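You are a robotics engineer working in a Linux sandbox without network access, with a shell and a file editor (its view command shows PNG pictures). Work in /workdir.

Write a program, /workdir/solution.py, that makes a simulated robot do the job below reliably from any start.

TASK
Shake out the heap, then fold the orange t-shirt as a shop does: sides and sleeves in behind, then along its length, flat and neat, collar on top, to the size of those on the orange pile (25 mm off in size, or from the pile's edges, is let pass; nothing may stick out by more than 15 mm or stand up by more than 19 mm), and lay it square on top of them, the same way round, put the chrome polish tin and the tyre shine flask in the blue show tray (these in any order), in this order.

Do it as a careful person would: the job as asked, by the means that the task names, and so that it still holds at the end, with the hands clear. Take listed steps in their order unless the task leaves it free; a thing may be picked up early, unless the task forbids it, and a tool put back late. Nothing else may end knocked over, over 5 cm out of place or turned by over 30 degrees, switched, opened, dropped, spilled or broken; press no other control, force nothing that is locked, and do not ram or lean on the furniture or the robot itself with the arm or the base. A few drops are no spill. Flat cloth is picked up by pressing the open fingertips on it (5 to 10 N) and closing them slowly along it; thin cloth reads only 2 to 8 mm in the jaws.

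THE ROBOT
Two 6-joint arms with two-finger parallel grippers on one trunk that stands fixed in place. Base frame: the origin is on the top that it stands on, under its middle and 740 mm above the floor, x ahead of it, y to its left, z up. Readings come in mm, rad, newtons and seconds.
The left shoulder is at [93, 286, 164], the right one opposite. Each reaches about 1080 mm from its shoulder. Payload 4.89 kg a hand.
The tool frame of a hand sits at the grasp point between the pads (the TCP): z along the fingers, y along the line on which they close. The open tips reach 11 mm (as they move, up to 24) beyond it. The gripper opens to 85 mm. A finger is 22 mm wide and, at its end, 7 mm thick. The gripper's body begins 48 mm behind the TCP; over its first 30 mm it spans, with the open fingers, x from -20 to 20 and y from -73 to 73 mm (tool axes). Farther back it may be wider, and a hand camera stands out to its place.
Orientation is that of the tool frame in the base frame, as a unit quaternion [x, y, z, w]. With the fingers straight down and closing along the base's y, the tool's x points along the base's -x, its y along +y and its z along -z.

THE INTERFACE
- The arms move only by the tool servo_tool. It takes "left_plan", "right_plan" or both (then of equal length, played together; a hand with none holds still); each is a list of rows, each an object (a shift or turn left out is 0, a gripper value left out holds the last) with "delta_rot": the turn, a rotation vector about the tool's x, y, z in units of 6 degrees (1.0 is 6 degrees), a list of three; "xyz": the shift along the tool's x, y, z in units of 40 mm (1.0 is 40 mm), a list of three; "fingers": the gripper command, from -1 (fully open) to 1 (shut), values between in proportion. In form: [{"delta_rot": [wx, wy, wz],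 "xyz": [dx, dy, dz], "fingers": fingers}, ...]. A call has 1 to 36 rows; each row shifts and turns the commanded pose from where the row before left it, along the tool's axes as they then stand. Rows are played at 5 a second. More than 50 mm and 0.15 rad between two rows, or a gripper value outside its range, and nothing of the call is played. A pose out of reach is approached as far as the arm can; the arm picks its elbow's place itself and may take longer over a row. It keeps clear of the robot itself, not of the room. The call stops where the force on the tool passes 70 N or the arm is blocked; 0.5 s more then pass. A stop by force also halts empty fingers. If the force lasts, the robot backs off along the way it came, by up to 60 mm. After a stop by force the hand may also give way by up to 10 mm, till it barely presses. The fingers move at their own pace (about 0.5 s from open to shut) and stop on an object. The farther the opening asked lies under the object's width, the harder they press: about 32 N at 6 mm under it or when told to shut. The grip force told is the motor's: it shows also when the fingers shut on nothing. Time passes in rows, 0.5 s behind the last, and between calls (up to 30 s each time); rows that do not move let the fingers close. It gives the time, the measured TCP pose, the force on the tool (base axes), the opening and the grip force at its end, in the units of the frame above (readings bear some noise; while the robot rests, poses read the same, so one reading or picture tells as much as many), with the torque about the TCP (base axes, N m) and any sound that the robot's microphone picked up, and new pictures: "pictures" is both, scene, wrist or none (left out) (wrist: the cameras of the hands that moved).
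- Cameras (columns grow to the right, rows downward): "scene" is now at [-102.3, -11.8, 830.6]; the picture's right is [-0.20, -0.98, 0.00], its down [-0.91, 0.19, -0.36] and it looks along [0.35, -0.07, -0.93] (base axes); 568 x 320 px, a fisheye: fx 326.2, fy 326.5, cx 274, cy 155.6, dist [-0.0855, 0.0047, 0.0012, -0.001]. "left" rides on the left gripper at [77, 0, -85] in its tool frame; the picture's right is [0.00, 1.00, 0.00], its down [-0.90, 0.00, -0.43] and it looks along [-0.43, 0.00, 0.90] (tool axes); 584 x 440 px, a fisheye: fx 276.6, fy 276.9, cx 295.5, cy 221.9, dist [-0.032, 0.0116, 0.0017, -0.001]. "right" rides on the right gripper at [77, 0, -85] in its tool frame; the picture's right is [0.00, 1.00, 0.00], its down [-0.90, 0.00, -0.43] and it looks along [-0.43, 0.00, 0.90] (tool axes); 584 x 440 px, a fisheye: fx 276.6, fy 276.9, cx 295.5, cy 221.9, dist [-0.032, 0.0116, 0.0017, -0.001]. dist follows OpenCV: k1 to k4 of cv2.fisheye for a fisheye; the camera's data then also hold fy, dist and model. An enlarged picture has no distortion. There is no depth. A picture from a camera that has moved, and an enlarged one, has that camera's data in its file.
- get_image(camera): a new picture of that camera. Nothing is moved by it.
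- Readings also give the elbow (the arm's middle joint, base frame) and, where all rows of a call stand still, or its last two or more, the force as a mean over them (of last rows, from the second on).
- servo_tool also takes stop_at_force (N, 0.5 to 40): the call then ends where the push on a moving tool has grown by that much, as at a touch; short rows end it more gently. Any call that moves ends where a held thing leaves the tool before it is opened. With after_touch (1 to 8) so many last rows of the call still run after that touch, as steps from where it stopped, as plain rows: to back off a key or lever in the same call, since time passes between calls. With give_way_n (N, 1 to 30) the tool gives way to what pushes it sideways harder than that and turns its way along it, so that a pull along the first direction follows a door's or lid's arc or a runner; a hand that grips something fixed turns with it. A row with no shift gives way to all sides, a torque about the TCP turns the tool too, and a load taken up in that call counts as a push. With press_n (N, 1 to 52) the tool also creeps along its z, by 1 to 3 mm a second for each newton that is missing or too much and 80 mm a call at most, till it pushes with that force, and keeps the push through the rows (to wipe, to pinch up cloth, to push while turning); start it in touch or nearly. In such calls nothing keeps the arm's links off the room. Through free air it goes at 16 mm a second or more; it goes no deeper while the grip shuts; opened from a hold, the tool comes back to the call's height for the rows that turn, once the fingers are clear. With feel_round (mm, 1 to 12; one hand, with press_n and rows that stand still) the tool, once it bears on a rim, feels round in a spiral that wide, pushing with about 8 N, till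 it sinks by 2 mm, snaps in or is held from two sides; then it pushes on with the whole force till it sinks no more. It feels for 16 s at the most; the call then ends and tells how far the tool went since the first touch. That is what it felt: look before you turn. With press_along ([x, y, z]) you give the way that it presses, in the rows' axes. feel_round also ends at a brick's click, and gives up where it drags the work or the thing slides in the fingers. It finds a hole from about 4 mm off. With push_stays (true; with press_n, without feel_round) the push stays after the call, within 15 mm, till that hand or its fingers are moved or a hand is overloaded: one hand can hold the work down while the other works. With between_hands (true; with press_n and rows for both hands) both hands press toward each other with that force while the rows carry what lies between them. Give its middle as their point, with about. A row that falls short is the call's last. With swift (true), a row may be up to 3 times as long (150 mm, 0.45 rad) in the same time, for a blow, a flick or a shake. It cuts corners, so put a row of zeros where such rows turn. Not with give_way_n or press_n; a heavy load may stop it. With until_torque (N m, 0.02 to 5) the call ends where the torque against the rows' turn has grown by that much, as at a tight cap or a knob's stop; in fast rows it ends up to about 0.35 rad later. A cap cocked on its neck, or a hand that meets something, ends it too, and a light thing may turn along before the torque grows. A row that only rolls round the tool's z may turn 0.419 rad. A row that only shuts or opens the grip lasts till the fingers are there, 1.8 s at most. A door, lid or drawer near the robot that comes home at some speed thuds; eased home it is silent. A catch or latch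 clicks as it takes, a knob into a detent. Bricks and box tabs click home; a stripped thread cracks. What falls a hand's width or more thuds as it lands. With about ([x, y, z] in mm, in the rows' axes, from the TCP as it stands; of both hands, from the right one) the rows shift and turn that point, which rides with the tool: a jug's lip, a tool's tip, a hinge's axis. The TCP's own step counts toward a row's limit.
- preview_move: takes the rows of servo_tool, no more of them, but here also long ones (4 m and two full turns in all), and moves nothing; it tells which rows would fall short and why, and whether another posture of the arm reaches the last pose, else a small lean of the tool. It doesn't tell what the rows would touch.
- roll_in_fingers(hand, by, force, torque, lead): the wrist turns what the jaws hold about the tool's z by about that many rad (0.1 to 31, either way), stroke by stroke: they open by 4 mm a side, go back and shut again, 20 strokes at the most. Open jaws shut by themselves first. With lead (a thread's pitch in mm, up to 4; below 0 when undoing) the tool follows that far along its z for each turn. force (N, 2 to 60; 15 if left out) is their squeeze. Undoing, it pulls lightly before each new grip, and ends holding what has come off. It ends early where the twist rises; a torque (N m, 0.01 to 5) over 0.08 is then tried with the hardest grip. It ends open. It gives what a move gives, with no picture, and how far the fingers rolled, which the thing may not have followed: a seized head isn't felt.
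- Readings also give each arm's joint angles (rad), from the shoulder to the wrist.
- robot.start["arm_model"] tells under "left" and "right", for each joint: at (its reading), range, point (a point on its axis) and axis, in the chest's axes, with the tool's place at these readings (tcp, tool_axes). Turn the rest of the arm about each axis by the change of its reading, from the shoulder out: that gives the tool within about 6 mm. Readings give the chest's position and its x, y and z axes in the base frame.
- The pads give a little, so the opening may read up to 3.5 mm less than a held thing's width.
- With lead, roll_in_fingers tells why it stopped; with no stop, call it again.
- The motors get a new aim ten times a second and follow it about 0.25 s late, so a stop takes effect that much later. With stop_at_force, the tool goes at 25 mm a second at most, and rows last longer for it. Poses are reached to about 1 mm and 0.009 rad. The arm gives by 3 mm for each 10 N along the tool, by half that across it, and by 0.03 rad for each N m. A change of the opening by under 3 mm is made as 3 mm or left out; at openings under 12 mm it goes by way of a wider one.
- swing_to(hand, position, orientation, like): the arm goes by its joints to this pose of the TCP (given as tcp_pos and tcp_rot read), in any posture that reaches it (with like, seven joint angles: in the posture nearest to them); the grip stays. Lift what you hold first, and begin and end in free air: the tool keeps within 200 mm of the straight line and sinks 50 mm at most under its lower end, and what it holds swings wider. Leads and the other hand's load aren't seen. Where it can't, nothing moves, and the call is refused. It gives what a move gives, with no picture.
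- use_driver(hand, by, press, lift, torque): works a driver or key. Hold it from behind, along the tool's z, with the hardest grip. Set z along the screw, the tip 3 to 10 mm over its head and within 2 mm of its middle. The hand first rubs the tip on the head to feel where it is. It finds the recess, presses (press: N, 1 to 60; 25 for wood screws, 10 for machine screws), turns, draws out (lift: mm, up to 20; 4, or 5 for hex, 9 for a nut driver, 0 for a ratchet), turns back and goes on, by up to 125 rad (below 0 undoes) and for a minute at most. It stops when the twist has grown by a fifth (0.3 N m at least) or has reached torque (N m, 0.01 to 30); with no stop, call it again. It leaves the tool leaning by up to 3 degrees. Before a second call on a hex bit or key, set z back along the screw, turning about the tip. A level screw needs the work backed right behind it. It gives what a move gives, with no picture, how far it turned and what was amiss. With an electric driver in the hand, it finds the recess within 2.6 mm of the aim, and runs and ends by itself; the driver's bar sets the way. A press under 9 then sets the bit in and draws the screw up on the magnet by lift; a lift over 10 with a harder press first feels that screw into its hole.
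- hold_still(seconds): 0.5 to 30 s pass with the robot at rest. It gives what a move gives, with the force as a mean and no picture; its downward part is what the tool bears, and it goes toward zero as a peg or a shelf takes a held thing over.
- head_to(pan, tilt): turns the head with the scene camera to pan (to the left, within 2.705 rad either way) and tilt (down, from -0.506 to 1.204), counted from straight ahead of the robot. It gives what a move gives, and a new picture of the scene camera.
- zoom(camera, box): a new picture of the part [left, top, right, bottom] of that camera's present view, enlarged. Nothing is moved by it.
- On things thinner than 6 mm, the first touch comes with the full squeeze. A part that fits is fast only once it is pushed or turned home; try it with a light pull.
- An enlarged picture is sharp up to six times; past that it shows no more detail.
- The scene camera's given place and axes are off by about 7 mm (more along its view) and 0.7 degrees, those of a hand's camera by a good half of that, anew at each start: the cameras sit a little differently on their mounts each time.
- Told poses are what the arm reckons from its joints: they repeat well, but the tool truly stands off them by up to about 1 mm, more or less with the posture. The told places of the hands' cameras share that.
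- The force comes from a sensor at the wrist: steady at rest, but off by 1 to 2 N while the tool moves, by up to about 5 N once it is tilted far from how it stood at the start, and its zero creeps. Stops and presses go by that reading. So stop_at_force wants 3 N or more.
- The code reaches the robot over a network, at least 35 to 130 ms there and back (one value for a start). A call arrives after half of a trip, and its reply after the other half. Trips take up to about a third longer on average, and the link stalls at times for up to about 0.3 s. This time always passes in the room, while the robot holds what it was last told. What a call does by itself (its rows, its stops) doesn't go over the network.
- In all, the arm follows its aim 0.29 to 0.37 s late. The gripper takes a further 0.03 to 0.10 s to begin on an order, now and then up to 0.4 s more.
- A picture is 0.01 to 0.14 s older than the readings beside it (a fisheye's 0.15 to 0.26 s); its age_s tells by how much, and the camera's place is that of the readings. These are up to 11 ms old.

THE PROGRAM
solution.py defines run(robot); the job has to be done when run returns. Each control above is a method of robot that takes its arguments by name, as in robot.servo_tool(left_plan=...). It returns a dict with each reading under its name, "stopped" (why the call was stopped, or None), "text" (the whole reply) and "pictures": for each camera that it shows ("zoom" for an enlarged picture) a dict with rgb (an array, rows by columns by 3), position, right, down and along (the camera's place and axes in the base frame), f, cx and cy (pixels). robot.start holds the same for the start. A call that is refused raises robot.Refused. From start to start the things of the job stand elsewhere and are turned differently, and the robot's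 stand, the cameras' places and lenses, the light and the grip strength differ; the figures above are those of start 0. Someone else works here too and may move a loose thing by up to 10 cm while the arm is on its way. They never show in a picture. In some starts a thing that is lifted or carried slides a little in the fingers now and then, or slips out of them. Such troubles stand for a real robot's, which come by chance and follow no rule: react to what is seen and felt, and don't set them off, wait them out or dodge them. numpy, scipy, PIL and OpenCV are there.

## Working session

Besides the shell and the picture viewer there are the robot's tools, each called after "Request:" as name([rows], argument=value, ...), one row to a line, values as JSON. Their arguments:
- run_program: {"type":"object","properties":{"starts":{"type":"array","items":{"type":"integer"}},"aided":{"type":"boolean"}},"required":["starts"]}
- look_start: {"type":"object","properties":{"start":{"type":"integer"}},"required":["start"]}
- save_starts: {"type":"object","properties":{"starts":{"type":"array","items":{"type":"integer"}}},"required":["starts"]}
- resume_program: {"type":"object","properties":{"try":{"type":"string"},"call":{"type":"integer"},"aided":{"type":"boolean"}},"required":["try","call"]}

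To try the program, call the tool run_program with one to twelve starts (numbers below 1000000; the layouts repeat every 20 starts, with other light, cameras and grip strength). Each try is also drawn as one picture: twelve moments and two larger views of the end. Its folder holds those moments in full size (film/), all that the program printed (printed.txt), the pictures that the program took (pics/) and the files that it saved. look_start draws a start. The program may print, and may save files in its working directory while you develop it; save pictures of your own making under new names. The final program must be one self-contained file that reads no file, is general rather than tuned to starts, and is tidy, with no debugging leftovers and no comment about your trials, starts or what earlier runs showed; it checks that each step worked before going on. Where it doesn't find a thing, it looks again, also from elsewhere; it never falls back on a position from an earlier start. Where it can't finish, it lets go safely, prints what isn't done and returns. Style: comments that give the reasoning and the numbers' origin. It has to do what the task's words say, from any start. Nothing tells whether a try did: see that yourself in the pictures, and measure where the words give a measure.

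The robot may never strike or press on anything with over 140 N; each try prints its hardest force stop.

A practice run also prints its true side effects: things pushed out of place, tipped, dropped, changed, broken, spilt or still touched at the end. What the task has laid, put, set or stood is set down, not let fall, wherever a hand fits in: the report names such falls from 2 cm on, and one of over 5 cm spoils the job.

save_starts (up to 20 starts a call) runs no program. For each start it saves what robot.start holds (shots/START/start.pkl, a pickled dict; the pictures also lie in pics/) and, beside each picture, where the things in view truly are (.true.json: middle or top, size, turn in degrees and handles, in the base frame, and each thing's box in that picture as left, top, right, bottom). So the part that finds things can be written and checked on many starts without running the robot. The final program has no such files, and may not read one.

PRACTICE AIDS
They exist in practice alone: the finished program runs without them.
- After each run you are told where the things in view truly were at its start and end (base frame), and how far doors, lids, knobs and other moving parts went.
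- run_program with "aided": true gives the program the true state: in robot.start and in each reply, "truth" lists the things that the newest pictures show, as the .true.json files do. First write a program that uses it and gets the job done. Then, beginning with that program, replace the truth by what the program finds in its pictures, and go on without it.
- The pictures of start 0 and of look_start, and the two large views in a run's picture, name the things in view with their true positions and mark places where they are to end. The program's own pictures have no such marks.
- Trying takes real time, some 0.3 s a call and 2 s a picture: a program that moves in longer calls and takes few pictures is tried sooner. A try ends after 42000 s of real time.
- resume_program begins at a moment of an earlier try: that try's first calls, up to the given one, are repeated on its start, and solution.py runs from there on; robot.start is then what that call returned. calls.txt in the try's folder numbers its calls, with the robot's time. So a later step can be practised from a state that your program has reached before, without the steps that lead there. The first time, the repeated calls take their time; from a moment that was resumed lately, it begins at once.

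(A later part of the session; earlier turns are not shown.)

```bash
cd /workdir && sed -n '420,$p' w/p3.py
```

```text
        # Opened, they go on, so that the rear fingers stroke the hem flat while the front ones pass over the collar.
        opening = [(travel + y, z, lean, 7, 1, gap) for y, z, lean, gap in (
            (0, 30, -back / 2, None), (10, 26, -back / 6, 35), (22, 27, 4, 55), (26, 27, 8, 55),
            (HEM_INSET + 35, 25, 10, 55))]
        self.lay(*({hand: [held.but(at=held.at + (y - SIDES[hand] * over * slant) * axis, z=z, gap=gap,
                                    lean=(lean * axis - SIDES[hand] * apart * across) * DEG)
                           for y, z, lean, apart, over, gap in part]
                    for hand, (*_, held) in grips.items()} for part in (stages, opening)))

    def turn_packet(self, packet):
        """Turns its collar to the right, so that turning it over brings the collar to the left, like the pile's.

        The hands go round each other, which they can do for a good quarter of a turn at a time.
        """
        whole = wrap(-90 * DEG - angle_of(packet.axis) + 30 * DEG) - 30 * DEG
        turn = whole / 2 if whole < -110 * DEG else min(whole, 90 * DEG)
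        # Its corners sweep a circle of 225 about its centre of weight; they may overhang the bench for a moment.
        pivot, circle = packet.point(0, -18), 225 * heading(np.arange(0, 2, 0.05)).T
        sites = [vec(self.things_end + 228, self.right_edge + dv) for dv in range(245, 155, -5)]
        site = next((site for site in sites if self.pile.outside(site + circle).min() > 5), sites[-1])
        # In the end it leaves all the room it can to the pile, and to the right hand's camera by the flask.
        end = vec(max(self.things_end + 165, self.flask_end + 222), self.right_edge + 228)
        turns = np.linspace(0, turn + np.sign(turn) * 3 * DEG, 7)  # the cloth lags by that much
        stages = [(pivot, 0)] + [(site, t) for t in turns] + [(end, turns[-1])] * int(turn == whole)
        ways = {L: [], R: []}
        for centre, turned in stages:
            line = 50 * DEG - turn / 2 + turned  # from the right hand to the left one; their feet stand at 45
            for hand, side in SIDES.items():
                outward = side * heading(line)
                ways[hand].append(Pose(centre + 85 * outward, 0, line - np.pi * (hand == L), -10 * DEG * outward))
        self.slide_shirt(ways)

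    # ---- onto the pile

    def slide_pile(self, goal):
        """Moves the pile in one stroke of the open fingers against a long side."""
        arms, pile = self.arms, self.pile
        shift, turn = goal.middle - pile.middle, wrap(angle_of(goal.axis) - angle_of(pile.axis))
        side = -np.sign(shift @ pile.across)
        # Pushed off its middle by c, a sliding box turns by c / 127^2 for each mm; 127 is its mean radius.
        offset = np.clip(side * 127 ** 2 * turn / norm(shift), -115, 115)

        def pile_at(share):
            axis = heading(angle_of(pile.axis) + share * turn)
            return Box(pile.middle + share * shift, axis, PILE_WIDTH, PILE_LENGTH)

        def fingers(share, distance, z):
            box = pile_at(share)
            # From the robot's side the hand leans, so that only its tips touch, below what lies on top.
            lean = 20 * DEG * box.across * (side < 0)
            return Pose(box.point(side * (PILE_WIDTH / 2 + 10 + distance), offset), z, angle_of(box.across), lean, OPEN)

        arms.move({L: [fingers(0, 25, 220), fingers(0, 25, 70)]}, 120)
        stroke = [fingers(0, 25, 9)] + [fingers(share, 0, 9) for share in np.linspace(0, 1, 5)]
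        arms.move({L: stroke}, 20, stop_at_force=20)  # it slides with some 3 N
        now = arms.pose(L)
        self.pile = pile_at(min(np.linspace(0, 1, 41), key=lambda share: norm(fingers(share, 0, 9).at - now.at)))
        arms.move({L: [now.but(at=now.at + 25 * side * self.pile.across, z=z) for z in (now.z, 90)]}, [25, 45])

    def bring_pile_in_reach(self, packet):
        """Draws the pile closer, and turns it, till the right arm reaches both ends of its stroke over it."""
        def strain(pile):
            landing, end = (pile.point(-CARRY_X, y) - FOOT[R] for y in (pile.length / 2, FOLD_INSET - pile.length / 2))
            # The last term lets the hand lean by 20 degrees.
            return np.maximum([norm(landing) - CARRY_REACH + 30, norm(end) - CARRY_REACH,
                               norm(landing) * (angle_of(landing) - MOST_SWING) - 60], 0).sum()

        def drawback(goal):
            rim = np.array([goal.point(-goal.width / 2, y) for y in np.linspace(-0.5, 0.5, 20) * goal.length])
            crowding = max(14 - packet.outside(rim).min(), 0)
            return strain(goal) + 10 * crowding + 0.05 * norm(goal.middle - self.pile.middle)

        self.pile = self.find_pile(self.pile.middle, beside=packet)
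        if not self.pile_is_drawn and norm(self.pile.middle - self.home.middle) > 45:
            self.home = self.pile  # someone else has moved it
        for _ in range(2):
            pile, start = self.pile, angle_of(self.pile.axis)
            goals = [Box(pile.middle + travel * left_of(heading(start + turn / 2)), heading(start + turn),
                         pile.width, pile.length)
                     for travel in range(15, 260, 5) for turn in np.linspace(0, 90 * travel / 127 ** 2, 13)
                     if start + turn < 115 * DEG or turn == 0]
            goal = min(goals, key=drawback)
            if strain(pile) < strain(goal) + 30:
                return
            self.pile_is_drawn = True
            self.slide_pile(goal)
            self.pile = self.find_pile(self.pile.middle, beside=packet)

    def return_pile(self):
        for _ in range(4):
            if not self.pile_is_drawn or abs((self.home.middle - self.pile.middle) @ self.pile.across) < 12:
                break
            self.withdraw(above(self.pile.middle))
            self.slide_pile(self.home)
            # Under a loose shirt it can't be made out, and is taken to be where it was pushed.
            self.pile = self.attempt(self.find_pile, self.pile.middle, PILE_TOP + 10) or self.pile
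        self.pile_is_drawn = False

    def over_pile(self, hand, x, y, z, lean=0, gap=None):
        """A hand's pose in the pile's axes, its fingers leaning towards the collar by at least `lean` degrees.

        The right wrist gets only so far before it meets the left upper arm; from there on the hands lean more.
        """
        pile, normal = self.pile, left_of(heading(MOST_SWING))
        wrist_y = (FOOT[R] - pile.point(-CARRY_X - 25, 0)) @ normal / (pile.axis @ normal)
        ahead = max(np.arcsin(np.clip((y - wrist_y) / WRIST_BACK, -0.7, 0.7)), lean * DEG)
        lean = ahead * pile.axis - SIDES[hand] * 7 * DEG * pile.across  # the second keeps the wrists apart
        return Pose(pile.point(x, y), PILE_TOP + z, lengthwise(hand, pile), lean, gap)

    def stack(self, shirt, packet):
        """Takes the packet by its fold and lays it on the pile collar first.

        Hung up and laid down the other way, it is turned over.
        """
        self.bring_pile_in_reach(packet)
        lying = Box(packet.middle, -packet.axis, packet.width, packet.length)  # with its axis like the pile's
        tail = packet.length - FOLD_INSET
        landing, end = packet.length / 2 + DRAG, FOLD_INSET - packet.length / 2
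        grips, ways, opening = {}, {}, {}
        for hand, side in SIDES.items():
            x, yaw = side * CARRY_X, lengthwise(hand, lying)
            pin = lying.point(x, -end)
            edge = shirt.edge(pin, lying.axis)
            grips[hand] = scoop(hand, edge, packet.axis, yaw, PACKET_THICKNESS, norm(pin - edge))
            lifting = ((-25, 80, 0), (-70, tail - 60, 3), (-70, tail + PILE_TOP + 25, 7))
            ways[hand] = [Pose(pin + y * lying.axis, z, yaw, -side * lean * DEG * lying.across) for y, z, lean in lifting]
            # The arms follow 0.3 s late, so they wait for two rows before the fingers open.
            laying = ((landing - 30, tail + 25), (landing, tail + 15), (landing - 60, tail - 35), (end + 100, 110, 15),
                      (end + 35, 50, 20), *[(end, 16, 20)] * 3)
            ways[hand] += [self.over_pile(hand, x, *stage) for stage in laying]
            # The hands go on while they open, so that the rear fingers don't push the cloth back.
            opening[hand] = [self.over_pile(hand, x, end - gap / 2, 18, 15, gap) for gap in (20, 40, 44)]
        self.take(grips, 10, least=3.5)
        self.lay(ways, opening, [40, 48, 48, 40, 15, 35, 45, 35, 25, 25, 25])

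    def inspect(self):
        return Stacked(self.relief(), self.pile)

    def pat(self, spots):
        """Presses the folds down with the open fingertips, which sets them."""
        downs = [Pose(self.pile.point(x, y), PILE_TOP + 6, angle_of(self.pile.across), gap=OPEN) for x, y in spots]
        self.withdraw(downs[0].but(z=190))
        rising = []
        for down in downs:
            # The corners are doubled, since swift rows would cut them and drag the cloth.
            over = [down.but(z=PILE_TOP + 68)] * 2
            way = rising + over + [down.but(z=PILE_TOP + 28), down]
            self.arms.move({L: way}, [48] * len(rising) + [100, 100, 48, 25])
            rising = over
        self.arms.move({L: rising})

    def neaten(self):
        """Pats the shirt flat on the pile. Gives what is still amiss, or None."""
        spots = PATS
        for _ in range(3):
            self.attempt(self.pat, spots)
            shirt = self.inspect()
            if shirt.top < FOLDED_THICKNESS + 12:
                break
            # One of the open fingers is to come down on the hump, the other one nearer the middle.
            x, y = shirt.hump
            spots = [(x + dx, y - np.sign(y) * (OPEN + FINGER) / 2) for dx in (-15, 15)]
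        return shirt.fault()

    # ---- the shirt, from the heap to the pile

    def next_action(self, shirt):
        """The action that the shirt's present shape calls for, and its arguments."""
        collar = shirt.collar()
        if collar and shirt.print_middle() is None and shirt.area > 80000:
            box, ragged = as_folded(shirt, collar[1])
            at_full_length = box.length > 570 and box.axis[1] > 0.9
            if ragged < 30 and abs(box.width - PILE_WIDTH) < 25:
                if abs(box.length - PILE_LENGTH) < 25:
                    return (self.stack, shirt, box) if box.axis[1] < -np.cos(15 * DEG) else (self.turn_packet, box)
                if at_full_length:
                    return self.fold_hem, shirt, box
            half_folded = at_full_length and as_half_folded(shirt, *collar)
            if half_folded:
                return self.fold_side, shirt, *half_folded
        grips = collar and shirt.area > 150000 and as_flat(shirt, *collar) or shirt.fill < 0.75 and as_diagonal(shirt)
        return (self.lay_face_down, *grips) if grips else None

    def advance(self, shirt):
        """Does one action on the shirt; whatever shape isn't known is shaken out. Tells if it is now stacked."""
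        action, *arguments = self.attempt(self.next_action, shirt) or (self.shake_out, self.heap_grip(shirt))
        if self.pile_is_drawn and action != self.stack:
            action, arguments = self.return_pile, []  # it stands in the lane
        self.lies_diagonally = False
        action(*arguments)
        return action == self.stack

    def fold_onto_pile(self):
        for _ in range(MOST_ACTIONS):
            shirt = self.find_shirt()
            if shirt is None or self.attempt(self.advance, shirt):
                return
        raise Trouble("the shirt would not fold neatly")

    def fold_shirt(self):
        for folds_left in reversed(range(MOST_FOLDS)):
            try:
                self.fold_onto_pile()
                fault = self.neaten()
            finally:
                self.return_pile()
            if not fault:
                return
            print(f"The t-shirt is on the pile, but {fault}.", "It is folded anew." if folds_left else "It stays so.")
            if folds_left:
                grip = pinch(L, self.pile.point(0, 90), lengthwise(L, self.pile) + 90 * DEG, 70, PILE_TOP + 3)
                self.attempt(self.shake_out, grip)

    # ---- the tin and the flask

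    def locate(self, find, near, z):
        """Moves the right camera over a thing till it is seen from right above, first from higher up if need be."""
        def seen_from(spot, height):
            now = self.arms.pose(R)
            pose = Pose(spot + CAMERA_BEHIND * heading(PARKED.yaw), height, PARKED.yaw, gap=OPEN)
            self.arms.move({R: [now.but(z=max(now.z, 150)), pose]}, 110)
            return find(self.picture(R), spot)

        wider = [box.middle + offset for offset in ((0, 0), (110, 0), (-110, 0)) for box in (self.board, self.tray)]
        for _ in range(10):
            box = seen_from(near, z)
            while box is None and wider:
                box, near = seen_from(wider.pop(0), 330), None
            if box is None:
                break
            if near is not None and norm(box.middle - near) < 10:
                return box
            near = box.middle
        raise Trouble("it is nowhere in view")

    def carry(self, grip, goal, width, high):
        """Grips a rigid thing across `width`, takes it over the goal with the tips at `high`, and sets it down.

        Gives the place at which it was let go.
        """
        arms = self.arms
        arms.move({R: [grip.but(z=z, gap=OPEN) for z in (170, BOARD_TOP + FLASK_HEIGHT + 10)]})
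        arms.move({R: [grip]}, 20, stop_at_force=5)
        if not arms.state["stopped"]:
            arms.move({R: [grip.but(gap=gap) for gap in (width + 10, width + 2, width - 5, width - 5)]})
        if arms.holds(R) and abs(arms.gap(R) - width) < 4.5:
            try:
                arms.move({R: [grip.but(z=high), goal.but(z=high)]}, 30)
            except Trouble as trouble:
                print("Looking again, since", trouble)
            # Wherever the hand has got to, what it holds is set down by touch rather than let fall.
            arms.move({R: [arms.pose(R).but(z=goal.z - 12)]}, 8, stop_at_force=4)
        arms.move({R: [arms.pose(R).but(gap=max(width + 20, arms.gap(R)))] * 3})
        return arms.pose(R).at

    def stand_up(self, flask):
        """Lays a toppled flask across the arm's way in the lane, where the wrist has room, and turns it upright."""
        # It lies lower than it is looked for, and so seems a quarter smaller.
        width = min((FLASK_WIDTH, FLASK_DEPTH), key=lambda side: abs(0.77 * side - flask.width))
        spot, to_foot = vec(self.things_end + 130, self.right_edge + 180), vec(0, -1 if flask.axis[1] > 0 else 1)
        yaw, turn = wrap(angle_of(flask.axis), np.pi), wrap(angle_of(to_foot) - angle_of(-flask.axis))
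        if norm(flask.middle - spot) > 30 or abs(turn) > 5 * DEG:
            # It is taken 20 nearer its foot, since its cap may have come to rest on the tin.
            grip = Pose(flask.point(0, -20), BOARD_TOP + 6, yaw)
            return self.carry(grip, grip.but(at=spot + 20 * to_foot, yaw=yaw + turn), width, 75)
        grip = Pose(flask.middle - 5 * to_foot, 55 - width, angle_of(to_foot), 45 * DEG * to_foot)
        return self.carry(grip, grip.but(z=FLASK_SHOULDER / 2 + 5, lean=-grip.lean), width, 75)

    def put_in_tray(self, find, width, grip_z, clearance, end):
        """Stands a thing in one half of the tray, gripped across `width` with the tips at height grip_z.

        It is carried with its foot at the height `clearance`, no higher than it must, in case it slips.
        """
        near = self.board.middle
        for _ in range(8):
            tray = self.tray = self.locate(find_tray, self.tray.middle, 260)
            thing = self.locate(find, near, 170)
            if find is find_flask and thing.length > FLASK_WIDTH + 12:
                near = self.stand_up(thing)
                continue
            if tray.outside(thing.middle) < -width / 2:
                return
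            # In the tray the jaws close across it, and the camera stands out away from the flask.
            yaw = grip_yaw = angle_of(tray.axis)
            if find is find_flask:
                grip_yaw = wrap(angle_of(thing.across), np.pi)
                yaw = grip_yaw + wrap(yaw - grip_yaw, np.pi)
            near = self.carry(Pose(thing.middle, grip_z, grip_yaw), Pose(tray.point(0, 38 * end), grip_z, yaw),
                              width, grip_z - BOARD_TOP + clearance)
        raise Trouble("it could not be stood in the tray")

    def put_flask_in_tray(self):
        self.put_in_tray(find_flask, FLASK_WIDTH, 55, BOARD_TOP + TIN_HEIGHT + 6, 1)

    def put_tin_in_tray(self):
        self.put_in_tray(find_tin, TIN_WIDTH, 22, TRAY_TOP + 8, -1)


def run(robot):
    job = Job(robot)
    steps = {"looking the bench over": job.survey,
             "folding the t-shirt onto the pile": job.fold_shirt,
             "putting the flask in the tray": job.put_flask_in_tray,
             "putting the tin in the tray": job.put_tin_in_tray}
    for done, step in enumerate(steps.values()):
        try:
            step()
        except Trouble as trouble:
            print(f"Stopped, since {trouble}. Not done:", ", ".join(list(steps)[done:]))
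            break
    try:
        job.put_down()
        job.withdraw(OVERVIEWS[0])
    except Trouble as trouble:
        print("The hands stay where they are, since", trouble)
```

```bash
cd /workdir && cat w/p2.py
```

```text
# -------------------------------------------------------------------------------------- pictures

# The shirt lying flat, measured from above: x across from its middle, y from the hem.
HALF_WIDTH, HALF_SPAN, LENGTH = 229, 352, 667  # to the side seam, to the sleeve's tip, to the collar's points
COLLAR_WIDTH, NECK_DEPTH = 152, 23  # between the collar's points
# The sizes of the other things.
PILE_WIDTH, PILE_LENGTH, PILE_TOP = 286, 372, 39
FOLD_X, FOLDED_THICKNESS = PILE_WIDTH / 2, PILE_TOP / 2
TRAY_TOP, TRAY_FLOOR, BOARD_TOP = 30, 4, 10
TIN_WIDTH, TIN_HEIGHT = 52, 36
FLASK_WIDTH, FLASK_DEPTH, FLASK_SHOULDER, FLASK_HEIGHT = 44, 30, 85, 103


class Box:
    """A rectangle on the bench. `axis` runs along its length."""

    def __init__(self, middle, axis, width, length):
        self.middle, self.axis, self.width, self.length = middle, axis, width, length
        self.across = right_of(axis)

    @classmethod
    def around(cls, points):
        middle, (a, b), degrees = cv2.minAreaRect(points.astype(np.float32))
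        axis = heading(degrees * DEG) if a > b else left_of(heading(degrees * DEG))
        return cls(vec(*middle), axis if axis[1] > 0 else -axis, min(a, b), max(a, b))

    def point(self, x, y):
        return self.middle + x * self.across + y * self.axis

    def corners(self, margin=0):
        x, y = self.width / 2 + margin, self.length / 2 + margin
        return np.array([self.point(x, y), self.point(-x, y), self.point(-x, -y), self.point(x, -y)])

    def outside(self, points):
        """How far points lie outside; negative within."""
        d = points - self.middle
        return np.maximum(np.abs(d @ self.across) - self.width / 2, np.abs(d @ self.axis) - self.length / 2)


class Picture:
    """An enlarged picture of a hand's camera; those have no distortion."""

    def __init__(self, picture, shift):
        self.rgb, self.f, self.centre = picture["rgb"], picture["f"], vec(picture["cx"], picture["cy"])
        self.position = TO_BENCH.apply(picture["position"]) + shift
        self.axes = TO_BENCH.apply([picture[k] for k in ("right", "down", "along")])

    def pixels(self, points):
        d = (points - self.position) @ self.axes.T
        return self.centre + self.f * d[..., :2] / np.maximum(d[..., 2:], 1)

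    def seen_on(self, points, z, plane):
        """Where points at height z appear on a map of another plane."""
        eye = self.position
        return eye[:2] + (points - eye[:2]) * (eye[2] - plane) / (eye[2] - z)


class Map:
    """A picture redrawn to scale on the level plane at height z, its colours relative to the grey bench."""

    def __init__(self, picture, z, low, high, cell=1.5):
        self.picture, self.z, self.low, self.cell = picture, z, vec(*low), cell
        self.places = np.stack(np.meshgrid(*(np.arange(a, b, cell) for a, b in zip(low, high))), -1)
        pixels = picture.pixels(np.dstack([self.places, np.full(self.places.shape[:2], z)])).astype(np.float32)
        rgb = cv2.GaussianBlur(cv2.remap(picture.rgb, pixels, None, cv2.INTER_LINEAR), (3, 3), 0) + 1.0
        whole = picture.rgb[::4, ::4].reshape(-1, 3) + 1.0
        green, blue = whole[:, 1] / whole[:, 0], whole[:, 2] / whole[:, 0]
        grey = whole[(green > 0.84) & (blue > 0.68) & (blue < 1.3) & (whole[:, 0] > 70)]
        self.rgb = rgb / (np.median(grey, 0) if len(grey) else 128)
        self.seen = rgb.sum(-1) > 4
        self.green, self.blue = self.rgb[..., 1] / self.rgb[..., 0], self.rgb[..., 2] / self.rgb[..., 0]

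    def cells(self, points):
        return np.round((points - self.low) / self.cell).astype(np.int32)

    def disc(self, diameter):
        return cv2.getStructuringElement(cv2.MORPH_ELLIPSE, (int(diameter / self.cell) | 1,) * 2)

    def is_plain(self):
        return (np.abs(self.green - 1) < 0.08) & (np.abs(self.blue - 1) < 0.17) & self.seen

    def is_blue(self):
        return (self.blue > 1.8) & (self.blue > 1.25 * self.green)

    def is_green(self):
        return (self.green > 1.3) & (self.green > 1.3 * self.blue)

    def is_wood(self):
        return (self.green > 0.7) & (self.green < 0.92) & (self.blue > 0.35) & (self.blue < 0.75)

    def is_orange(self):
        # The cloth has green/red 0.48, and 0.69 where it blurs half into the bench. Parts of the
        # wooden floor and deep shadows reach that too, so it only counts right beside plain, lit cloth.
        sure = np.uint8((self.green < 0.6) & (self.blue < 0.42) & (self.rgb[..., 0] > 0.35))
        sure = cv2.morphologyEx(sure, cv2.MORPH_OPEN, self.disc(7))
        return (self.green < 0.69) & (self.blue < 0.55) & (cv2.dilate(sure, self.disc(13)) > 0)

    def blobs(self, mask, least_area, bridge=3):
        """The patches of a mask, largest first, with holes filled and gaps up to `bridge` closed."""
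        mask = cv2.morphologyEx(np.uint8(mask), cv2.MORPH_CLOSE, self.disc(bridge))
        mask = cv2.morphologyEx(mask, cv2.MORPH_OPEN, self.disc(5))
        contours, _ = cv2.findContours(mask, cv2.RETR_EXTERNAL, cv2.CHAIN_APPROX_NONE)
        contours = [c for c in contours if cv2.contourArea(c) * self.cell ** 2 > least_area]
        return [Blob(self, c) for c in sorted(contours, key=cv2.contourArea, reverse=True)]

    def hidden_by(self, box, height):
        """The cells that a thing of that height covers in this picture."""
        corners = box.corners(8)
        seen = np.vstack([self.picture.seen_on(corners, z, self.z) for z in (0, height)])
        mask = np.zeros(self.seen.shape, np.uint8)
        return cv2.fillConvexPoly(mask, cv2.convexHull(self.cells(seen)), 1) > 0


class Blob:
    """A patch on a map."""

    def __init__(self, chart, contour):
        self.map = chart
        self.mask = cv2.drawContours(np.zeros(chart.seen.shape, np.uint8), [contour], -1, 1, -1) > 0
        self.outline = chart.low + contour[:, 0] * chart.cell
        self.points = chart.places[self.mask]
        self.middle, self.area = self.points.mean(0), len(self.points) * chart.cell ** 2
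        self.box = Box.around(self.outline)
        self.fill = self.area / (self.box.width * self.box.length)

    def extreme(self, direction):
        return self.outline[np.argmax(self.outline @ direction)]

    def edge(self, start, direction):
        """Where the patch ends on the line through `start`, going along `direction`."""
        d = self.outline - start
        along = (d @ direction)[np.abs(d @ left_of(direction)) < 3]
        if not len(along):
            raise Trouble("the shirt's outline is not where it should be")
        return start + along.max() * direction

    def inward(self, point):
        """The direction from a point of the outline into the patch."""
        return unit(self.points[norm(self.points - point) < 45].mean(0) - point)

    def print_middle(self):
        """The middle of the white print, which is on the shirt's front; None if it doesn't show."""
        white = self.mask & (self.map.green > 0.8) & (self.map.rgb[..., 1] > 0.95)
        white &= cv2.erode(np.uint8(self.mask), self.map.disc(25)) > 0
        # Its white parts cover about 5000 mm^2.
        return self.map.places[white].mean(0) if white.sum() * self.map.cell ** 2 > 2500 else None

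    def walk(self, start, distance, direction):
        """The point of the outline at that distance from `start`, on the side that `direction` tells."""
        ring = self.outline[np.abs(norm(self.outline - start) - distance) < 2]
        if not len(ring):
            raise Trouble("the shirt's outline is not where it should be")
        return ring[np.argmax(ring @ direction)]

    def collar(self):
        """The middle between the collar's points and the way it faces: the hull bridges the neck there."""
        hull = cv2.convexHull(self.outline.astype(np.float32))[:, 0].astype(float)
        found = []
        for a, b in zip(hull, np.roll(hull, 1, 0)):
            top, axis = (a + b) / 2, left_of(unit(b - a))
            axis = axis * np.sign((top - self.middle) @ axis)
            if abs(norm(b - a) - COLLAR_WIDTH) < 30 and unit(top - self.middle) @ axis > 0.9:
                found.append((abs((top - self.edge(top, axis)) @ axis - NECK_DEPTH), top, axis))
        misfit, *collar = min(found, key=lambda entry: entry[0], default=[np.inf])
        return collar if misfit < 14 else None


def bench_edges(chart):
    """v of the bench's right and left edge: the widest band in which its grey shows."""
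    share = chart.is_plain()[:, np.abs(chart.places[0, :, 0] - 560) < 220].mean(1)
    ends = np.flatnonzero(np.diff(np.r_[0, share > 0.12, 0])).reshape(-1, 2)
    if not len(ends):
        raise Trouble("the bench is not in view")
    return chart.low[1] + ends[np.argmax(np.diff(ends)), :] * chart.cell


def as_diagonal(shirt):
    """Grips for lay_face_down and the shirt's axis at the first, if it lies as lay_diagonal leaves it.

    The sleeve that hung free then lies flat at the near left, its top edge running away from the robot.
    """
    corner, cuff = shirt.extreme(vec(0, -1)), shirt.extreme(vec(-1, 1))
    if norm(shirt.outline - cuff).max() < 400:
        return None
    shoulder = shirt.walk(cuff, 250, vec(1, 1))  # that far from the sleeve's tip the side fold is to begin
    top_edge = unit(shoulder - cuff)
    axis = heading(angle_of(top_edge) + 56 * DEG)  # that edge slopes by 34 degrees
    # A flat sleeve has a straight top edge, and its cuff at right angles to that.
    bulge = (shirt.edge((cuff + shoulder) / 2, left_of(top_edge)) - cuff) @ left_of(top_edge)
    skew = unit(shirt.walk(cuff, 90, right_of(top_edge)) - cuff) @ top_edge
    sleeve_is_flat = abs(angle_of(top_edge)) < 40 * DEG and abs(bulge - 5) < 17 and abs(skew) < 0.45
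    if sleeve_is_flat and 400 < norm(shoulder - corner) < 650:
        return shoulder - 20 * axis, corner + 18 * shirt.inward(corner), axis
    return None


def as_flat(shirt, top, axis):
    """The same grips on a shirt that lies either face up, if its near half is spread out."""
    across = right_of(axis)
    corner = shirt.extreme(-across - 1.5 * axis)
    side, hem = (unit(shirt.walk(corner, 150, way) - corner) for way in (axis, across))
    # With one side folded in it still covers 250000 mm^2, and its collar's middle is 705 from a hem corner.
    if axis[1] < 0.8 or shirt.area < 215000 or not 630 < norm(top - corner) < 735 or abs(side @ hem) > 0.4:
        return None
    shoulder = shirt.edge(top - (FOLD_X - 8) * across, axis)  # the fold's loop adds 8
    return shoulder - 20 * axis, corner + 18 * shirt.inward(corner), axis


def as_half_folded(shirt, top, axis):
    """A point of the far fold, its direction, and the near sleeve's tip and hem corner, if all lie right."""
    for _ in range(2):
        fold = np.array([shirt.edge(top - y * axis, right_of(axis)) for y in np.linspace(70, 570, 9)])
        axis = unit(fold[:4].mean(0) - fold[5:].mean(0))
    across = right_of(axis)
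    tip, corner = shirt.extreme(-across), shirt.extreme(-across - 1.5 * axis)
    places = (np.array([fold.mean(0), tip, corner]) - top) @ across
    if np.ptp(fold @ across) < 35 and (np.abs(places - (FOLD_X, -HALF_SPAN, -HALF_WIDTH)) < (35, 60, 70)).all():
        return fold.mean(0), axis, tip, corner
    return None


def as_folded(shirt, axis):
    """The rectangle of a shirt whose sides are folded in, and how far its outline strays from it."""
    for _ in range(2):
        along = (shirt.outline - shirt.middle) @ axis
        # The shoulders slope for the top 35 mm, and the other end's corners are rounded.
        stations = shirt.middle + np.outer(np.linspace(along.min() + 40, along.max() - 65, 9), axis)
        sides = [np.array([shirt.edge(s, side * right_of(axis)) for s in stations]) for side in (-1, 1)]
        centres = np.mean(sides, 0)
        axis = unit(centres[5:].mean(0) - centres[:4].mean(0))
    middle, across = centres.mean(0), right_of(axis)
    bottom = np.mean([shirt.edge(middle + x * across, -axis) for x in np.linspace(-80, 80, 5)], 0) @ axis
    top = (shirt.outline @ axis).max()
    middle = middle + ((top + bottom) / 2 - middle @ axis) * axis
    box = Box(middle, axis, norm(sides[1] - sides[0]).mean(), top - bottom)
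    return box, max(np.abs(box.outside(np.vstack(sides))).max(), box.outside(shirt.outline).max())


class Relief:
    """The height of the cloth around a point, over the pile's top, from two pictures taken side by side.

    Redrawn on the level at which a spot truly lies, both pictures show the same weave there.
    """

    def __init__(self, pictures, middle):
        def charts(height):
            return [Map(picture, PILE_TOP + height, middle - 280, middle + 280, 2) for picture in pictures]

        def likeness(height):
            shades = (np.log(chart.rgb.sum(-1)) for chart in charts(height))
            a, b = (shade - cv2.GaussianBlur(shade, (0, 0), 4) for shade in shades)
            ab, aa, bb = (cv2.GaussianBlur(product, (0, 0), 3) for product in (a * b, a * a, b * b))
            return cv2.GaussianBlur(ab / np.sqrt(aa * bb + 1e-12), (0, 0), 5)

        levels = np.arange(-30, 80, 2)
        self.heights = levels[np.argmax([likeness(height) for height in levels], 0)]
        self.map, other = charts(16)  # about the height at which a folded shirt's edges bulge furthest
        cloth = self.map.blobs(self.map.is_orange() & other.is_orange(), 5e4)
        if not cloth:
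            raise Trouble("the pile is not in view")
        self.cloth = cloth[0].mask
        # By the outline the two pictures see different things, so heights don't count there.
        self.inner = cv2.erode(np.uint8(self.cloth), self.map.disc(45)) > 0


class Stacked:
    """The shirt on the pile, in the pile's axes. It has the pile's colour, so it is told by its height."""

    def __init__(self, relief, pile):
        def in_pile_axes(points):
            return (points - pile.middle) @ np.transpose([pile.across, pile.axis])

        heights, inner = relief.heights, relief.inner
        raised = relief.map.blobs(relief.cloth & (heights > 6), 2e4)
        if not raised:
            raise Trouble("the shirt is neither on the bench nor on the pile")
        self.face_up = raised[0].print_middle() is not None
        # The outermost 1 % of it is 6 to 8 wide, and 24 at the collar, whose points are too thin to show.
        self.low, self.high = np.percentile(in_pile_axes(raised[0].points), [1, 99], axis=0) + [[-6, -8], [6, 24]]
        self.top = np.percentile(heights[inner], 99.5)
        smooth = cv2.GaussianBlur(1.0 * heights * inner, (0, 0), 6)
        self.hump = in_pile_axes(relief.map.places[inner][np.argmax(smooth[inner])])

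    def fault(self):
        """What is amiss by the task's limits, or None."""
        size = vec(PILE_WIDTH, PILE_LENGTH)
        faults = {"its front is not on top": not self.face_up,
                  "it is not of the pile's size": np.abs(self.high - self.low - size).max() > 25,
                  "it lies off the pile's edges": np.abs([self.low + size / 2, self.high - size / 2]).max() > 25,
                  "it doesn't lie flat": self.top > FOLDED_THICKNESS + 19}
        return next((text for text, found in faults.items() if found), None)


def find_tray(picture, near):
    chart = Map(picture, TRAY_TOP, near - 250, near + 250)
    return next((b.box for b in chart.blobs(chart.is_blue(), 1.5e4, 9) if 110 < b.box.width < 160), None)


def find_flask(picture, near):
    """The flask's green body; only from right above does a standing one show just its shoulders.

    The axis of one that has toppled points to its black cap.
    """
    chart = Map(picture, BOARD_TOP + FLASK_SHOULDER, near - 250, near + 250, 1)
    for box in (blob.box for blob in chart.blobs(chart.is_green(), 500, 25)):
        dark = [np.sum(chart.rgb[norm(chart.places - box.point(0, end * box.length / 2)) < 14].max(-1) < 0.4)
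                for end in (1, -1)]
        return Box(box.middle, box.axis if dark[0] >= dark[1] else -box.axis, box.width, box.length)
    return None


def find_tin(picture, near):
    """The tin's lid mirrors the room, so it is known by its round rim rather than by a colour."""
    chart = Map(picture, BOARD_TOP + TIN_HEIGHT, near - 250, near + 250, 1)
    shade = cv2.GaussianBlur(np.log(chart.rgb), (0, 0), 1)
    slope_v, slope_u = np.gradient(shade, axis=(0, 1))
    rim = []
    for d in heading(np.arange(0, 360, 10) * DEG).T:
        outward, sideways = (np.abs(slope_u * a + slope_v * b).max(-1) for a, b in (d, left_of(d)))
        edge = cv2.dilate(np.clip((outward - sideways) / 0.03, 0, 1), chart.disc(3))
        rim.append(np.roll(edge, -np.round(TIN_WIDTH / 2 * d[::-1]).astype(int), (0, 1)))
    score = cv2.GaussianBlur(np.mean(rim, 0), (0, 0), 1)
    best = np.unravel_index(np.argmax(score), score.shape)
    # All of the rim has to show: the flask and the tray's corners make up as much as 0.87 of a circle.
    return Box(chart.places[best], vec(0, 1), TIN_WIDTH, TIN_WIDTH) if score[best] > 0.9 else None
```

```bash
cd /workdir && cat w/mk.py; cat w/sum.sh; cat w/dr.sh; ls w; cat w/v25.py 2>/dev/null; cat w/ed.py
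```

```text
# mk.py vN starts... : builds the trial solution
import sys,pickle
keys={int(n):[float(x) for x in pickle.load(open(f'/workdir/shots/{n}/start.pkl','rb'))['left_tcp_pos']] for n in sys.argv[2:]}
open('/workdir/solution.py','w').write(''.join(open(f'/workdir/w/{n}.py').read() for n in('p1','p2','p3','hx','r2',sys.argv[1]))+f'KEYS = {keys}\n'); print(keys)
cd /workdir; date; N=${1:-$(ls runs | tail -1 | cut -c1-3)}; python3 w/loss.py "${N}_*"; A=""
for d in runs/${N}_*; do echo $d $(grep -oE "^@@ (stack|pat) top [0-9]+" $d/log.txt | awk '{print $4}') "|" $(awk '/== stack/{f=1} /== pat/{f=0} f' $d/log.txt | grep -oE " w[01]?[0-9]\.[0-9] " | head -4) $(grep as_folded $d/log.txt | tail -1 | cut -d']' -f2); grep "@@ seen" $d/log.txt | tail -1 | cut -c4-; grep "@@ pat" $d/log.txt | tail -1 | cut -c17-250
A="$A ${d##*start}:$(grep '@@ seen' $d/log.txt | tail -1 | cut -d' ' -f3)"; done
python3 w/hm.py $N $A >/dev/null; cp w/t.png w/t1.png; COLS=6 ST=1.5625 python3 w/big2.py $N $A
python3 -c "
import cv2,numpy as np
a,b=cv2.imread('w/t.png'),cv2.imread('w/t1.png'); w=min(a.shape[1],b.shape[1]); cv2.imwrite('w/t.png',np.vstack([a[:,:w],b[:,:w]]))"
cd /workdir; awk 'length>120{print FILENAME": "FNR}' w/p1.py w/p2.py w/p3.py
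python3 w/dry.py 1 0 3 17 18 7; grep -E "START|IKFAIL|JUMP|CLOSE|TROUBLE|== (stack|centre|pat|shake|fold|turn|lay|put|stand)" /tmp/dry/log.txt | grep -v "no picture" | cut -c1-100 | awk '/^==/{l=$2;next} {print l": "$0}' | uniq | head -50
big.py
big2.py
cal.py
clear.py
cyc.py
dg.py
dr.sh
dry.py
e1.py
e2.py
e3.py
e4.py
ed.py
fin.py
fin2.py
fin3.py
geo.py
hem.py
hh.py
hm.py
hx.py
layouts.pkl
lg.sh
lib0.py
lib1.py
loss.py
m0.png
m1.png
mk.py
mom.py
opt.py
ov.py
p1.py
p1_017.py
p1_019.py
p1_023.py
p2.py
p2_010.py
p2_012.py
p2_017.py
p2_019.py
p2_023.py
p3.py
p3_009.py
p3_010.py
p3_012.py
p3_013.py
p3_014.py
p3_017.py
p3_019.py
p3_023.py
p3_024.py
pk.py
pr.py
r1.py
r1_017.py
r2.py
r2_017.py
rv.py
sc2.py
scan.py
seq.py
show.py
sites.py
st.py
sum.sh
t.png
t1.png
t2.png
t3.png
t6.png
tt.py
tv.py
tv2.py
v10.py
v11.py
v12.py
v13.py
v14.py
v15.py
v16.py
v18.py
v19.py
v20.py
v22.py
v24.py
v25.py
v9.py
MINUTES = 75
VARIANTS = {44: dict(SPLITS={'stack': [3]}), 56: dict(SPLITS={'stack': [4]})}
@around('neaten')
def _(f, self):
    self.inspect(); f(self)
def sub(s,a,b):
    assert s.count(a)==1,(s.count(a),a); return s.replace(a,b)
def between(s,a,b,new):
    i=s.index(a); j=s.index(b,i); return s[:i]+new+s[j:]
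```

```bash
cd /workdir && cat w/hx.py; cat w/r2.py; cat w/loss.py; cat w/hem.py; cat w/r1.py
```

```text
# ======================================================================== trial harness
import time, pickle, traceback
_LOG = open('log.txt', 'w'); _print = print
def print(*a, **k):
    _LOG.write(' '.join(str(x) for x in a) + '\n'); _LOG.flush()
np.set_printoptions(precision=1, suppress=True)
STARTPOS = [[523, 396], [624, 342], [548, 304], [461, 524], [495, 264], [552, 251], [520, 293], [537, 335], [575, 407], [482, 287], [529, 187], [610, 331], [543, 307], [570, 378], [497, 261], [501, 252], [502, 250], [540, 152], [526, 390], [571, 359]]
def B3(p): return TO_BENCH.apply(p)
def I(p): return np.round(p).astype(int).tolist()
class Logged:
    def __init__(s, robot):
        s.r = robot; s.start = robot.start; s.Refused = robot.Refused; s.n = 0; s.T = {}; s.log = []; s.t0 = time.time(); s.lastT = None
        for th in reversed(robot.start.get('truth') or []): s.T[th['name']] = th
    def __getattr__(s, name):
        def call(**k):
            t = time.time(); o = getattr(s.r, name)(**k); s.n += 1
            for th in reversed(o.get('truth') or []): s.T[th['name']] = th
            line = '%3d %-10s %2d wall %5.1f' % (s.n, name, len(k.get('left_plan') or k.get('right_plan') or []), time.time() - t)
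            if 'left_tcp_pos' in o:
                line += ' t=%.1f' % o['time_s']
                for h in (L, R):
                    if name == 'servo_tool' and h + '_plan' in k:
                        r = TO_BENCH * Rotation.from_quat(o[h + '_tcp_rot']); g = min(o[h + '_grip_width'], 85)
                        p = Pose.of(B3(o[h + '_tcp_pos']) + tip_reach(g) * r.apply(UP), r)
                        line += ' | %s %s y%d l%d w%.1f g%d F%s' % (h[0].upper(), p.tips, p.yaw / DEG, norm(p.lean) / DEG, g, o[h + '_gripper_force'], B3(o[h + '_contact_force']))
            print(line, (o.get('stopped') or '')[:160])
            for l in o.get('text', '').split('\n'):
                if any(w in l for w in ('reach', 'sound', 'short', 'heard')): print('      !', l[:260])
            th = s.T.get('orange t-shirt')
            if th and th != s.lastT:
                s.lastT = th; print('      T', I(B3(th['own_corners'])), I(B3(th['neck'])), th['lies_open'], th['top_z'])
            s.log.append((s.n, name, '', {a: b for a, b in o.items() if a != 'pictures'}))
            pickle.dump(s.log, open('log.pkl', 'wb'))
            return o
        return call
def show(v):
    if isinstance(v, Pose): return 'P'
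    if isinstance(v, Box): return 'Box(%s %.1fdeg %dx%d)' % (v.middle, angle_of(v.axis) / DEG - 90, v.width, v.length)
    if isinstance(v, Blob): return 'Blob(%s area %d fill %.2f)' % (show(v.box), v.area, v.fill)
    if isinstance(v, (tuple, list)): return '(' + ', '.join(map(show, v)) + ')'
    if isinstance(v, dict): return show(list(v.values()))
    return getattr(v, '__name__', None) or str(v)
def traced(f):
    def g(self, *a, **k):
        print('==', f.__name__, show(a), 'min %.1f' % ((time.time() - self.robot.t0) / 60)); r = f(self, *a, **k)
        if r is not None: print('  ->', f.__name__, show(r))
        return r
    return g
for _n in 'survey find_pile find_shirt put_down shake_out lay_diagonal far_fold_site lay_face_down fold_side slide_shirt fold_hem turn_packet slide_pile stack return_pile pat stand_up locate put_in_tray'.split():
    if hasattr(Job, _n): setattr(Job, _n, traced(getattr(Job, _n)))
def save_view(blob, name, pts=()):
    m = blob.map; im = np.ascontiguousarray(np.clip(m.rgb * 140, 0, 255).astype(np.uint8)[:, :, ::-1])
    cv2.polylines(im, [m.cells(blob.outline)], True, (0, 255, 0), 1)
    for p in pts: cv2.circle(im, tuple(int(x) for x in m.cells(p)), 3, (255, 0, 0), -1)
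    cv2.imwrite('v_%s.png' % name, im.transpose(1, 0, 2)[::-1, ::-1])
def truth_box(t): return Box(B3(t['centre'])[:2], left_of(heading(wrap((t['yaw'] - 45) * DEG, np.pi))), *t['size'][:2])
def which(robot): return int(np.argmin(norm(np.array(STARTPOS) - robot.start['left_tcp_pos'][:2])))
def report(job):
    print('shift', job.shift, 'edges', job.right_edge, job.left_edge, 'things_end %.0f lane %.0f flask_end %.0f' % (job.things_end, job.lane, job.flask_end), show(job.home))
    for n, t in job.robot.T.items():
        if t.get('size') and 'centre' in t: print('   truth', n, show(truth_box(t)), 'max u %.0f' % truth_box(t).corners()[:, 0].max())
def attempt(job, f, *a):
    try: return f(*a)
    except (Trouble, job.robot.Refused) as e:
        print('!!! TROUBLE', f.__name__, e); job.notes.append(str(e)[:60])
CURRENT = ['']; SPLITS = {}; SNAP = [0]; NOTES = []; FORCE_REDO = 0; FORCE_OFFSET = None; MINUTES = 150
class TimeUp(Exception): pass
def snap(robot, name):
    z = robot.zoom(camera='scene', box=[124, 0, 444, 320])['pictures']['zoom']; SNAP[0] += 1
    cv2.imwrite('s_%02d_%s.png' % (SNAP[0], name), z['rgb'][:, :, ::-1])
_move = Arms.move; _depth = [0]
def _split_move(self, ways, step=48, **o):
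    count = max(map(len, ways.values())); steps = list(np.broadcast_to(step, count))
    cuts = SPLITS.get(CURRENT[0], []) if count >= 8 and not _depth[0] and len(ways) == 2 and self.asked[L] < 20 else []
    _depth[0] += 1
    try:
        for a, b in zip([0] + cuts, cuts + [count]):
            _move(self, {h: w[min(a, len(w) - 1):b] for h, w in ways.items()}, steps[a:b], **o)
            if b < count: snap(self.robot, '%s%d' % (CURRENT[0], b))
    finally: _depth[0] -= 1
Arms.move = _split_move
def named(n):
    f = getattr(Job, n)
    def g(self, *a):
        CURRENT[0] = n; NOTES.append(n)
        try: return f(self, *a)
        except Trouble as e: NOTES.append('!' + str(e)[:40]); snap(self.robot, 'trouble'); raise
        finally: CURRENT[0] = ''
    g.__name__ = n; setattr(Job, n, g)
for _n in 'shake_out lay_diagonal lay_face_down fold_side fold_hem turn_packet stack pat stand_up'.split(): named(_n)
def around(n):
    def deco(g):
        f = getattr(Job, n)
        def h(self, *a, **k): return g(f, self, *a, **k)
        h.__name__ = n; setattr(Job, n, h)
    return deco
@around('take')
def _(f, self, grips, *a, **k):
    f(self, grips, *a, **k)
    if CURRENT[0] in ('stack', 'fold_hem'):
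        for h in grips: cv2.imwrite('g_%02d_%s.png' % (SNAP[0], h), self.robot.get_image(camera=h)['pictures'][h]['rgb'][:, :, ::-1])
def tell(job, name):
    T = job.robot.T; t = T.get('orange t-shirt')
    if not t: return
    p = truth_box(T['folded orange t-shirt']); f = lambda q: I([(B3(q)[:2] - p.middle) @ p.across, (B3(q)[:2] - p.middle) @ p.axis, q[2] - 39])
    print('@@', name, 'top', t['top_z'] - 39, 'centre', f(t['centre']), 'corners', sorted(map(f, t['corners']), key=lambda c: (c[1] > 0, c[0])), 'neck', f(t['neck']), 'own', [f(q) for q in t['own_corners']], 'pile err', I(job.pile.middle - p.middle), '%.1f' % (wrap(angle_of(job.pile.axis) - angle_of(p.axis)) / DEG))
@around('survey')
def _(f, self):
    f(self); report(self); JOB[:] = [self]
JOB = []
@around('find_shirt')
def _(f, self):
    shirt = f(self); last = NOTES[-1] if NOTES and NOTES[-1][0] != '!' else 'x'
    snap(self.robot, 'after_' + last)
    if shirt: save_view(shirt, '%02d_%s' % (SNAP[0], last))
    if time.time() - self.robot.t0 > MINUTES * 60: raise TimeUp
    return shirt
@around('next_action')
def _(f, self, shirt):
    collar = shirt.collar(); print('print', shirt.print_middle(), 'collar', collar)
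    if collar and shirt.fill > 0.7: box, ragged = as_folded(shirt, collar[1]); print('as_folded', show(box), '%.0f' % ragged, 'collar off %.0f' % ((collar[0] - box.middle) @ box.across))
    return f(self, shirt)
_relief = Relief.__init__
def _re(self, pictures, middle):
    SNAP[0] += 1; pickle.dump([vars(p) for p in pictures], open('st_%02d_stack.pkl' % SNAP[0], 'wb')); _relief(self, pictures, middle)
Relief.__init__ = _re
_stacked = Stacked.__init__
def _st(self, relief, pile):
    _stacked(self, relief, pile)
    print('@@ seen', SNAP[0], self.face_up, self.low, self.high, 'size', self.high - self.low, 'top', self.top, 'med', np.median(relief.heights[relief.inner]), 'hump', self.hump, self.fault())
Stacked.__init__ = _st
@around('inspect')
def _(f, self):
    s = f(self); tell(self, NOTES[-1]); return s
@around('neaten')
def _(f, self):
    global FORCE_REDO, FORCE_OFFSET
    fault = f(self); NOTES.append('=' + str(fault))
    if FORCE_REDO: FORCE_REDO -= 1; return 'forced'
    return fault
_run = run
def run(robot):
    n = min(KEYS, key=lambda k: norm(vec(*KEYS[k]) - robot.start['left_tcp_pos'])); globals().update(VARIANTS.get(n, {})); print('layout', n, VARIANTS.get(n))
    robot = Logged(robot)
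    try:
        robot.head_to(pan=0.48, tilt=0.76); globals().get('MAIN', _run)(robot); report(JOB[0]); tell(JOB[0], 'END')
    except TimeUp: NOTES.append('TIME')
    except Exception: print(traceback.format_exc()); NOTES.append('CRASH')
    _print(' '.join(NOTES))
import sys,glob,pickle,re
exec(open('/workdir/w/p1.py').read()+open('/workdir/w/p2.py').read())
np.set_printoptions(precision=0,suppress=True)
for d in sorted(glob.glob('/workdir/runs/'+sys.argv[1])):
    lines=open(d+'/log.txt').read().split('\n'); T=None; box=None
    for i,l in enumerate(lines):
        if l.startswith('      T'): T=l
        if l.startswith('as_folded'): box=l
        if l.startswith('== stack'):
            n=[float(x) for x in re.findall(r'-?\d+\.?\d*',box)]; mid=vec(*n[:2]); ax=heading((n[2]+90)*DEG); Lp=n[4]
            t=np.array([float(x) for x in re.findall(r'-?\d+\.?\d*',T)][:15]).reshape(5,3); y=(t[:,:2]-mid)@ax+Lp/2
            out='%s L %d fold->neck %d neck-hem %s'%(d[-11:],Lp,y[4],y[4]-y[:2])
            for m in lines[i+1:]:
                if m.startswith('== stack') or m.startswith('== shake'): break
                if m.startswith('@@ seen'): seen=[float(x) for x in re.findall(r'-?\d+\.?\d*',m)]
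                elif m.startswith('@@'):
                    neck=eval(re.search(r'neck (\[.*?\])',m)[1]); own=np.array(eval(re.search(r'own (\[\[.*?\]\])',m)[1]))
                    out+=' | after fold %d neck %d fold->neck %d neck-hem %s'%(seen[2],neck[1],neck[1]-seen[2],neck[1]-own[:2,1]); break
            print(out)
import sys,glob,pickle,re
exec(open('/workdir/w/p1.py').read()+open('/workdir/w/p2.py').read())
np.set_printoptions(precision=0,suppress=True)
for d in sorted(glob.glob('/workdir/runs/'+sys.argv[1])):
    lines=open(d+'/log.txt').read().split('\n'); T=None; box=None; last=''; out=''
    for i,l in enumerate(lines):
        if l.startswith('      T'): T=l
        if l.startswith('== ') and l.split()[1] in('lay_face_down','fold_side','fold_hem','turn_packet','shake_out','stack','slide_shirt'): last=l.split()[1]
        if l.startswith('as_folded') and last in('lay_face_down','fold_side','fold_hem'):
            n=[float(x) for x in re.findall(r'-?\d+\.?\d*',l)]; mid=vec(*n[:2]); ax=heading((n[2]+90)*DEG); Lp=n[4]
            t=np.array([float(x) for x in re.findall(r'-?\d+\.?\d*',T)][:15]).reshape(5,3); y=(t[:,:2]-mid)@ax+Lp/2; x=(t[:,:2]-t[4,:2])@right_of(ax)
            if last=='lay_face_down': print(out); out=d[-11:]
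            out+=' | %s %.0fdeg L%d n%d c0(%d,%d) c1(%d,%d)'%(last[-4:],n[2],Lp,y[4],x[0],y[4]-y[0],x[1],y[4]-y[1])
    print(out)
class Shape:
    edge, inward = Blob.edge, Blob.inward
    def __init__(s, c):
        c = np.array(c); s.outline = s.points = np.vstack([np.linspace(c[i], c[(i + 1) % len(c)], 400) for i in range(len(c))])
def rehearse(job, early=True):
    arms = job.arms; edge = job.right_edge; lane = job.lane
    real_gap = arms.gap; arms.gap = lambda h: max(real_gap(h), 4)
    job.withdraw(OVERVIEWS[0])
    if early:
        attempt(job, job.shake_out, job.heap_grip(job.heap))
        if arms.asked[R] > 20:
            attempt(job, job.take, {R: pinch(R, vec(lane - 45, edge + 80), 77 * DEG, 60)}); attempt(job, job.lay_diagonal)
        job.withdraw(OVERVIEWS[0])
    attempt(job, job.lay_face_down, vec(lane + 50, min(edge + 560, 75)), vec(lane - 110, edge + 50), heading(64 * DEG)); job.withdraw(OVERVIEWS[0])
    hem, a = job.far_fold_site(); c = right_of(a); o = hem - 143 * c
    P = [o + x * c + y * a for x, y in [(143, 0), (143, 632), (76, 667), (-76, 667), (-229, 586), (-352, 490), (-291, 372), (-229, 400), (-229, 0)]]
    attempt(job, job.fold_side, Shape(P), hem + 300 * a, a, P[5], P[8]); job.withdraw(OVERVIEWS[0])
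    strip = Box(hem - 138 * c + 333 * a, a, 276, 667)
    low = strip.corners()[:, 1].min()
    if low < edge + 32:
        attempt(job, job.fold_hem, Shape(strip.corners()), strip); job.withdraw(OVERVIEWS[0])
        strip = Box(strip.middle + (edge + 40 - low) * a, a, 276, 667)
    attempt(job, job.fold_hem, Shape(strip.corners()), strip); job.withdraw(OVERVIEWS[0])
    packet = Box(strip.point(0, -333 + 200), a, 282, 376)
    attempt(job, job.turn_packet, packet); job.withdraw(OVERVIEWS[0])
    attempt(job, job.turn_packet, Box(vec(job.things_end + 246, edge + 235), heading(5 * DEG), 282, 376)); job.withdraw(OVERVIEWS[0])
    packet = Box(vec(job.things_end + 165, edge + 208), heading(-88 * DEG), 282, 376)
    attempt(job, job.stack, Shape(packet.corners()), packet)
    print('== pat'); attempt(job, job.pat, PATS); attempt(job, job.return_pile)
    attempt(job, job.shake_out, pinch(L, job.pile.point(0, 90), lengthwise(L, job.pile) + 90 * DEG, 70, PILE_TOP + 3))
    for lost in (L, R):
        job.withdraw(OVERVIEWS[0]); hang = vec(max(lane - 420, 115), min(edge + 418, -62))
        arms.move({L: [Pose(hang + 735 * heading(20 * DEG), 520, -145 * DEG, gap=0)]}, 100); arms.move({R: [Pose(hang, 520, 35 * DEG, gap=0)]}, 100)
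        arms.asked[lost] = 30; job.put_down(); job.withdraw(OVERVIEWS[0])
    for a in range(0, 360, 60):
        arms.gap = lambda h: 44; arms.robot.r.st['right_gripper_force'] = 20
        job.stand_up(Box(vec(170, -400), heading(a * DEG), 33, 64))
    for a in (90, 270): job.stand_up(Box(vec(job.things_end + 130, edge + 180), heading(a * DEG), 33, 64))
    arms.gap = real_gap
```

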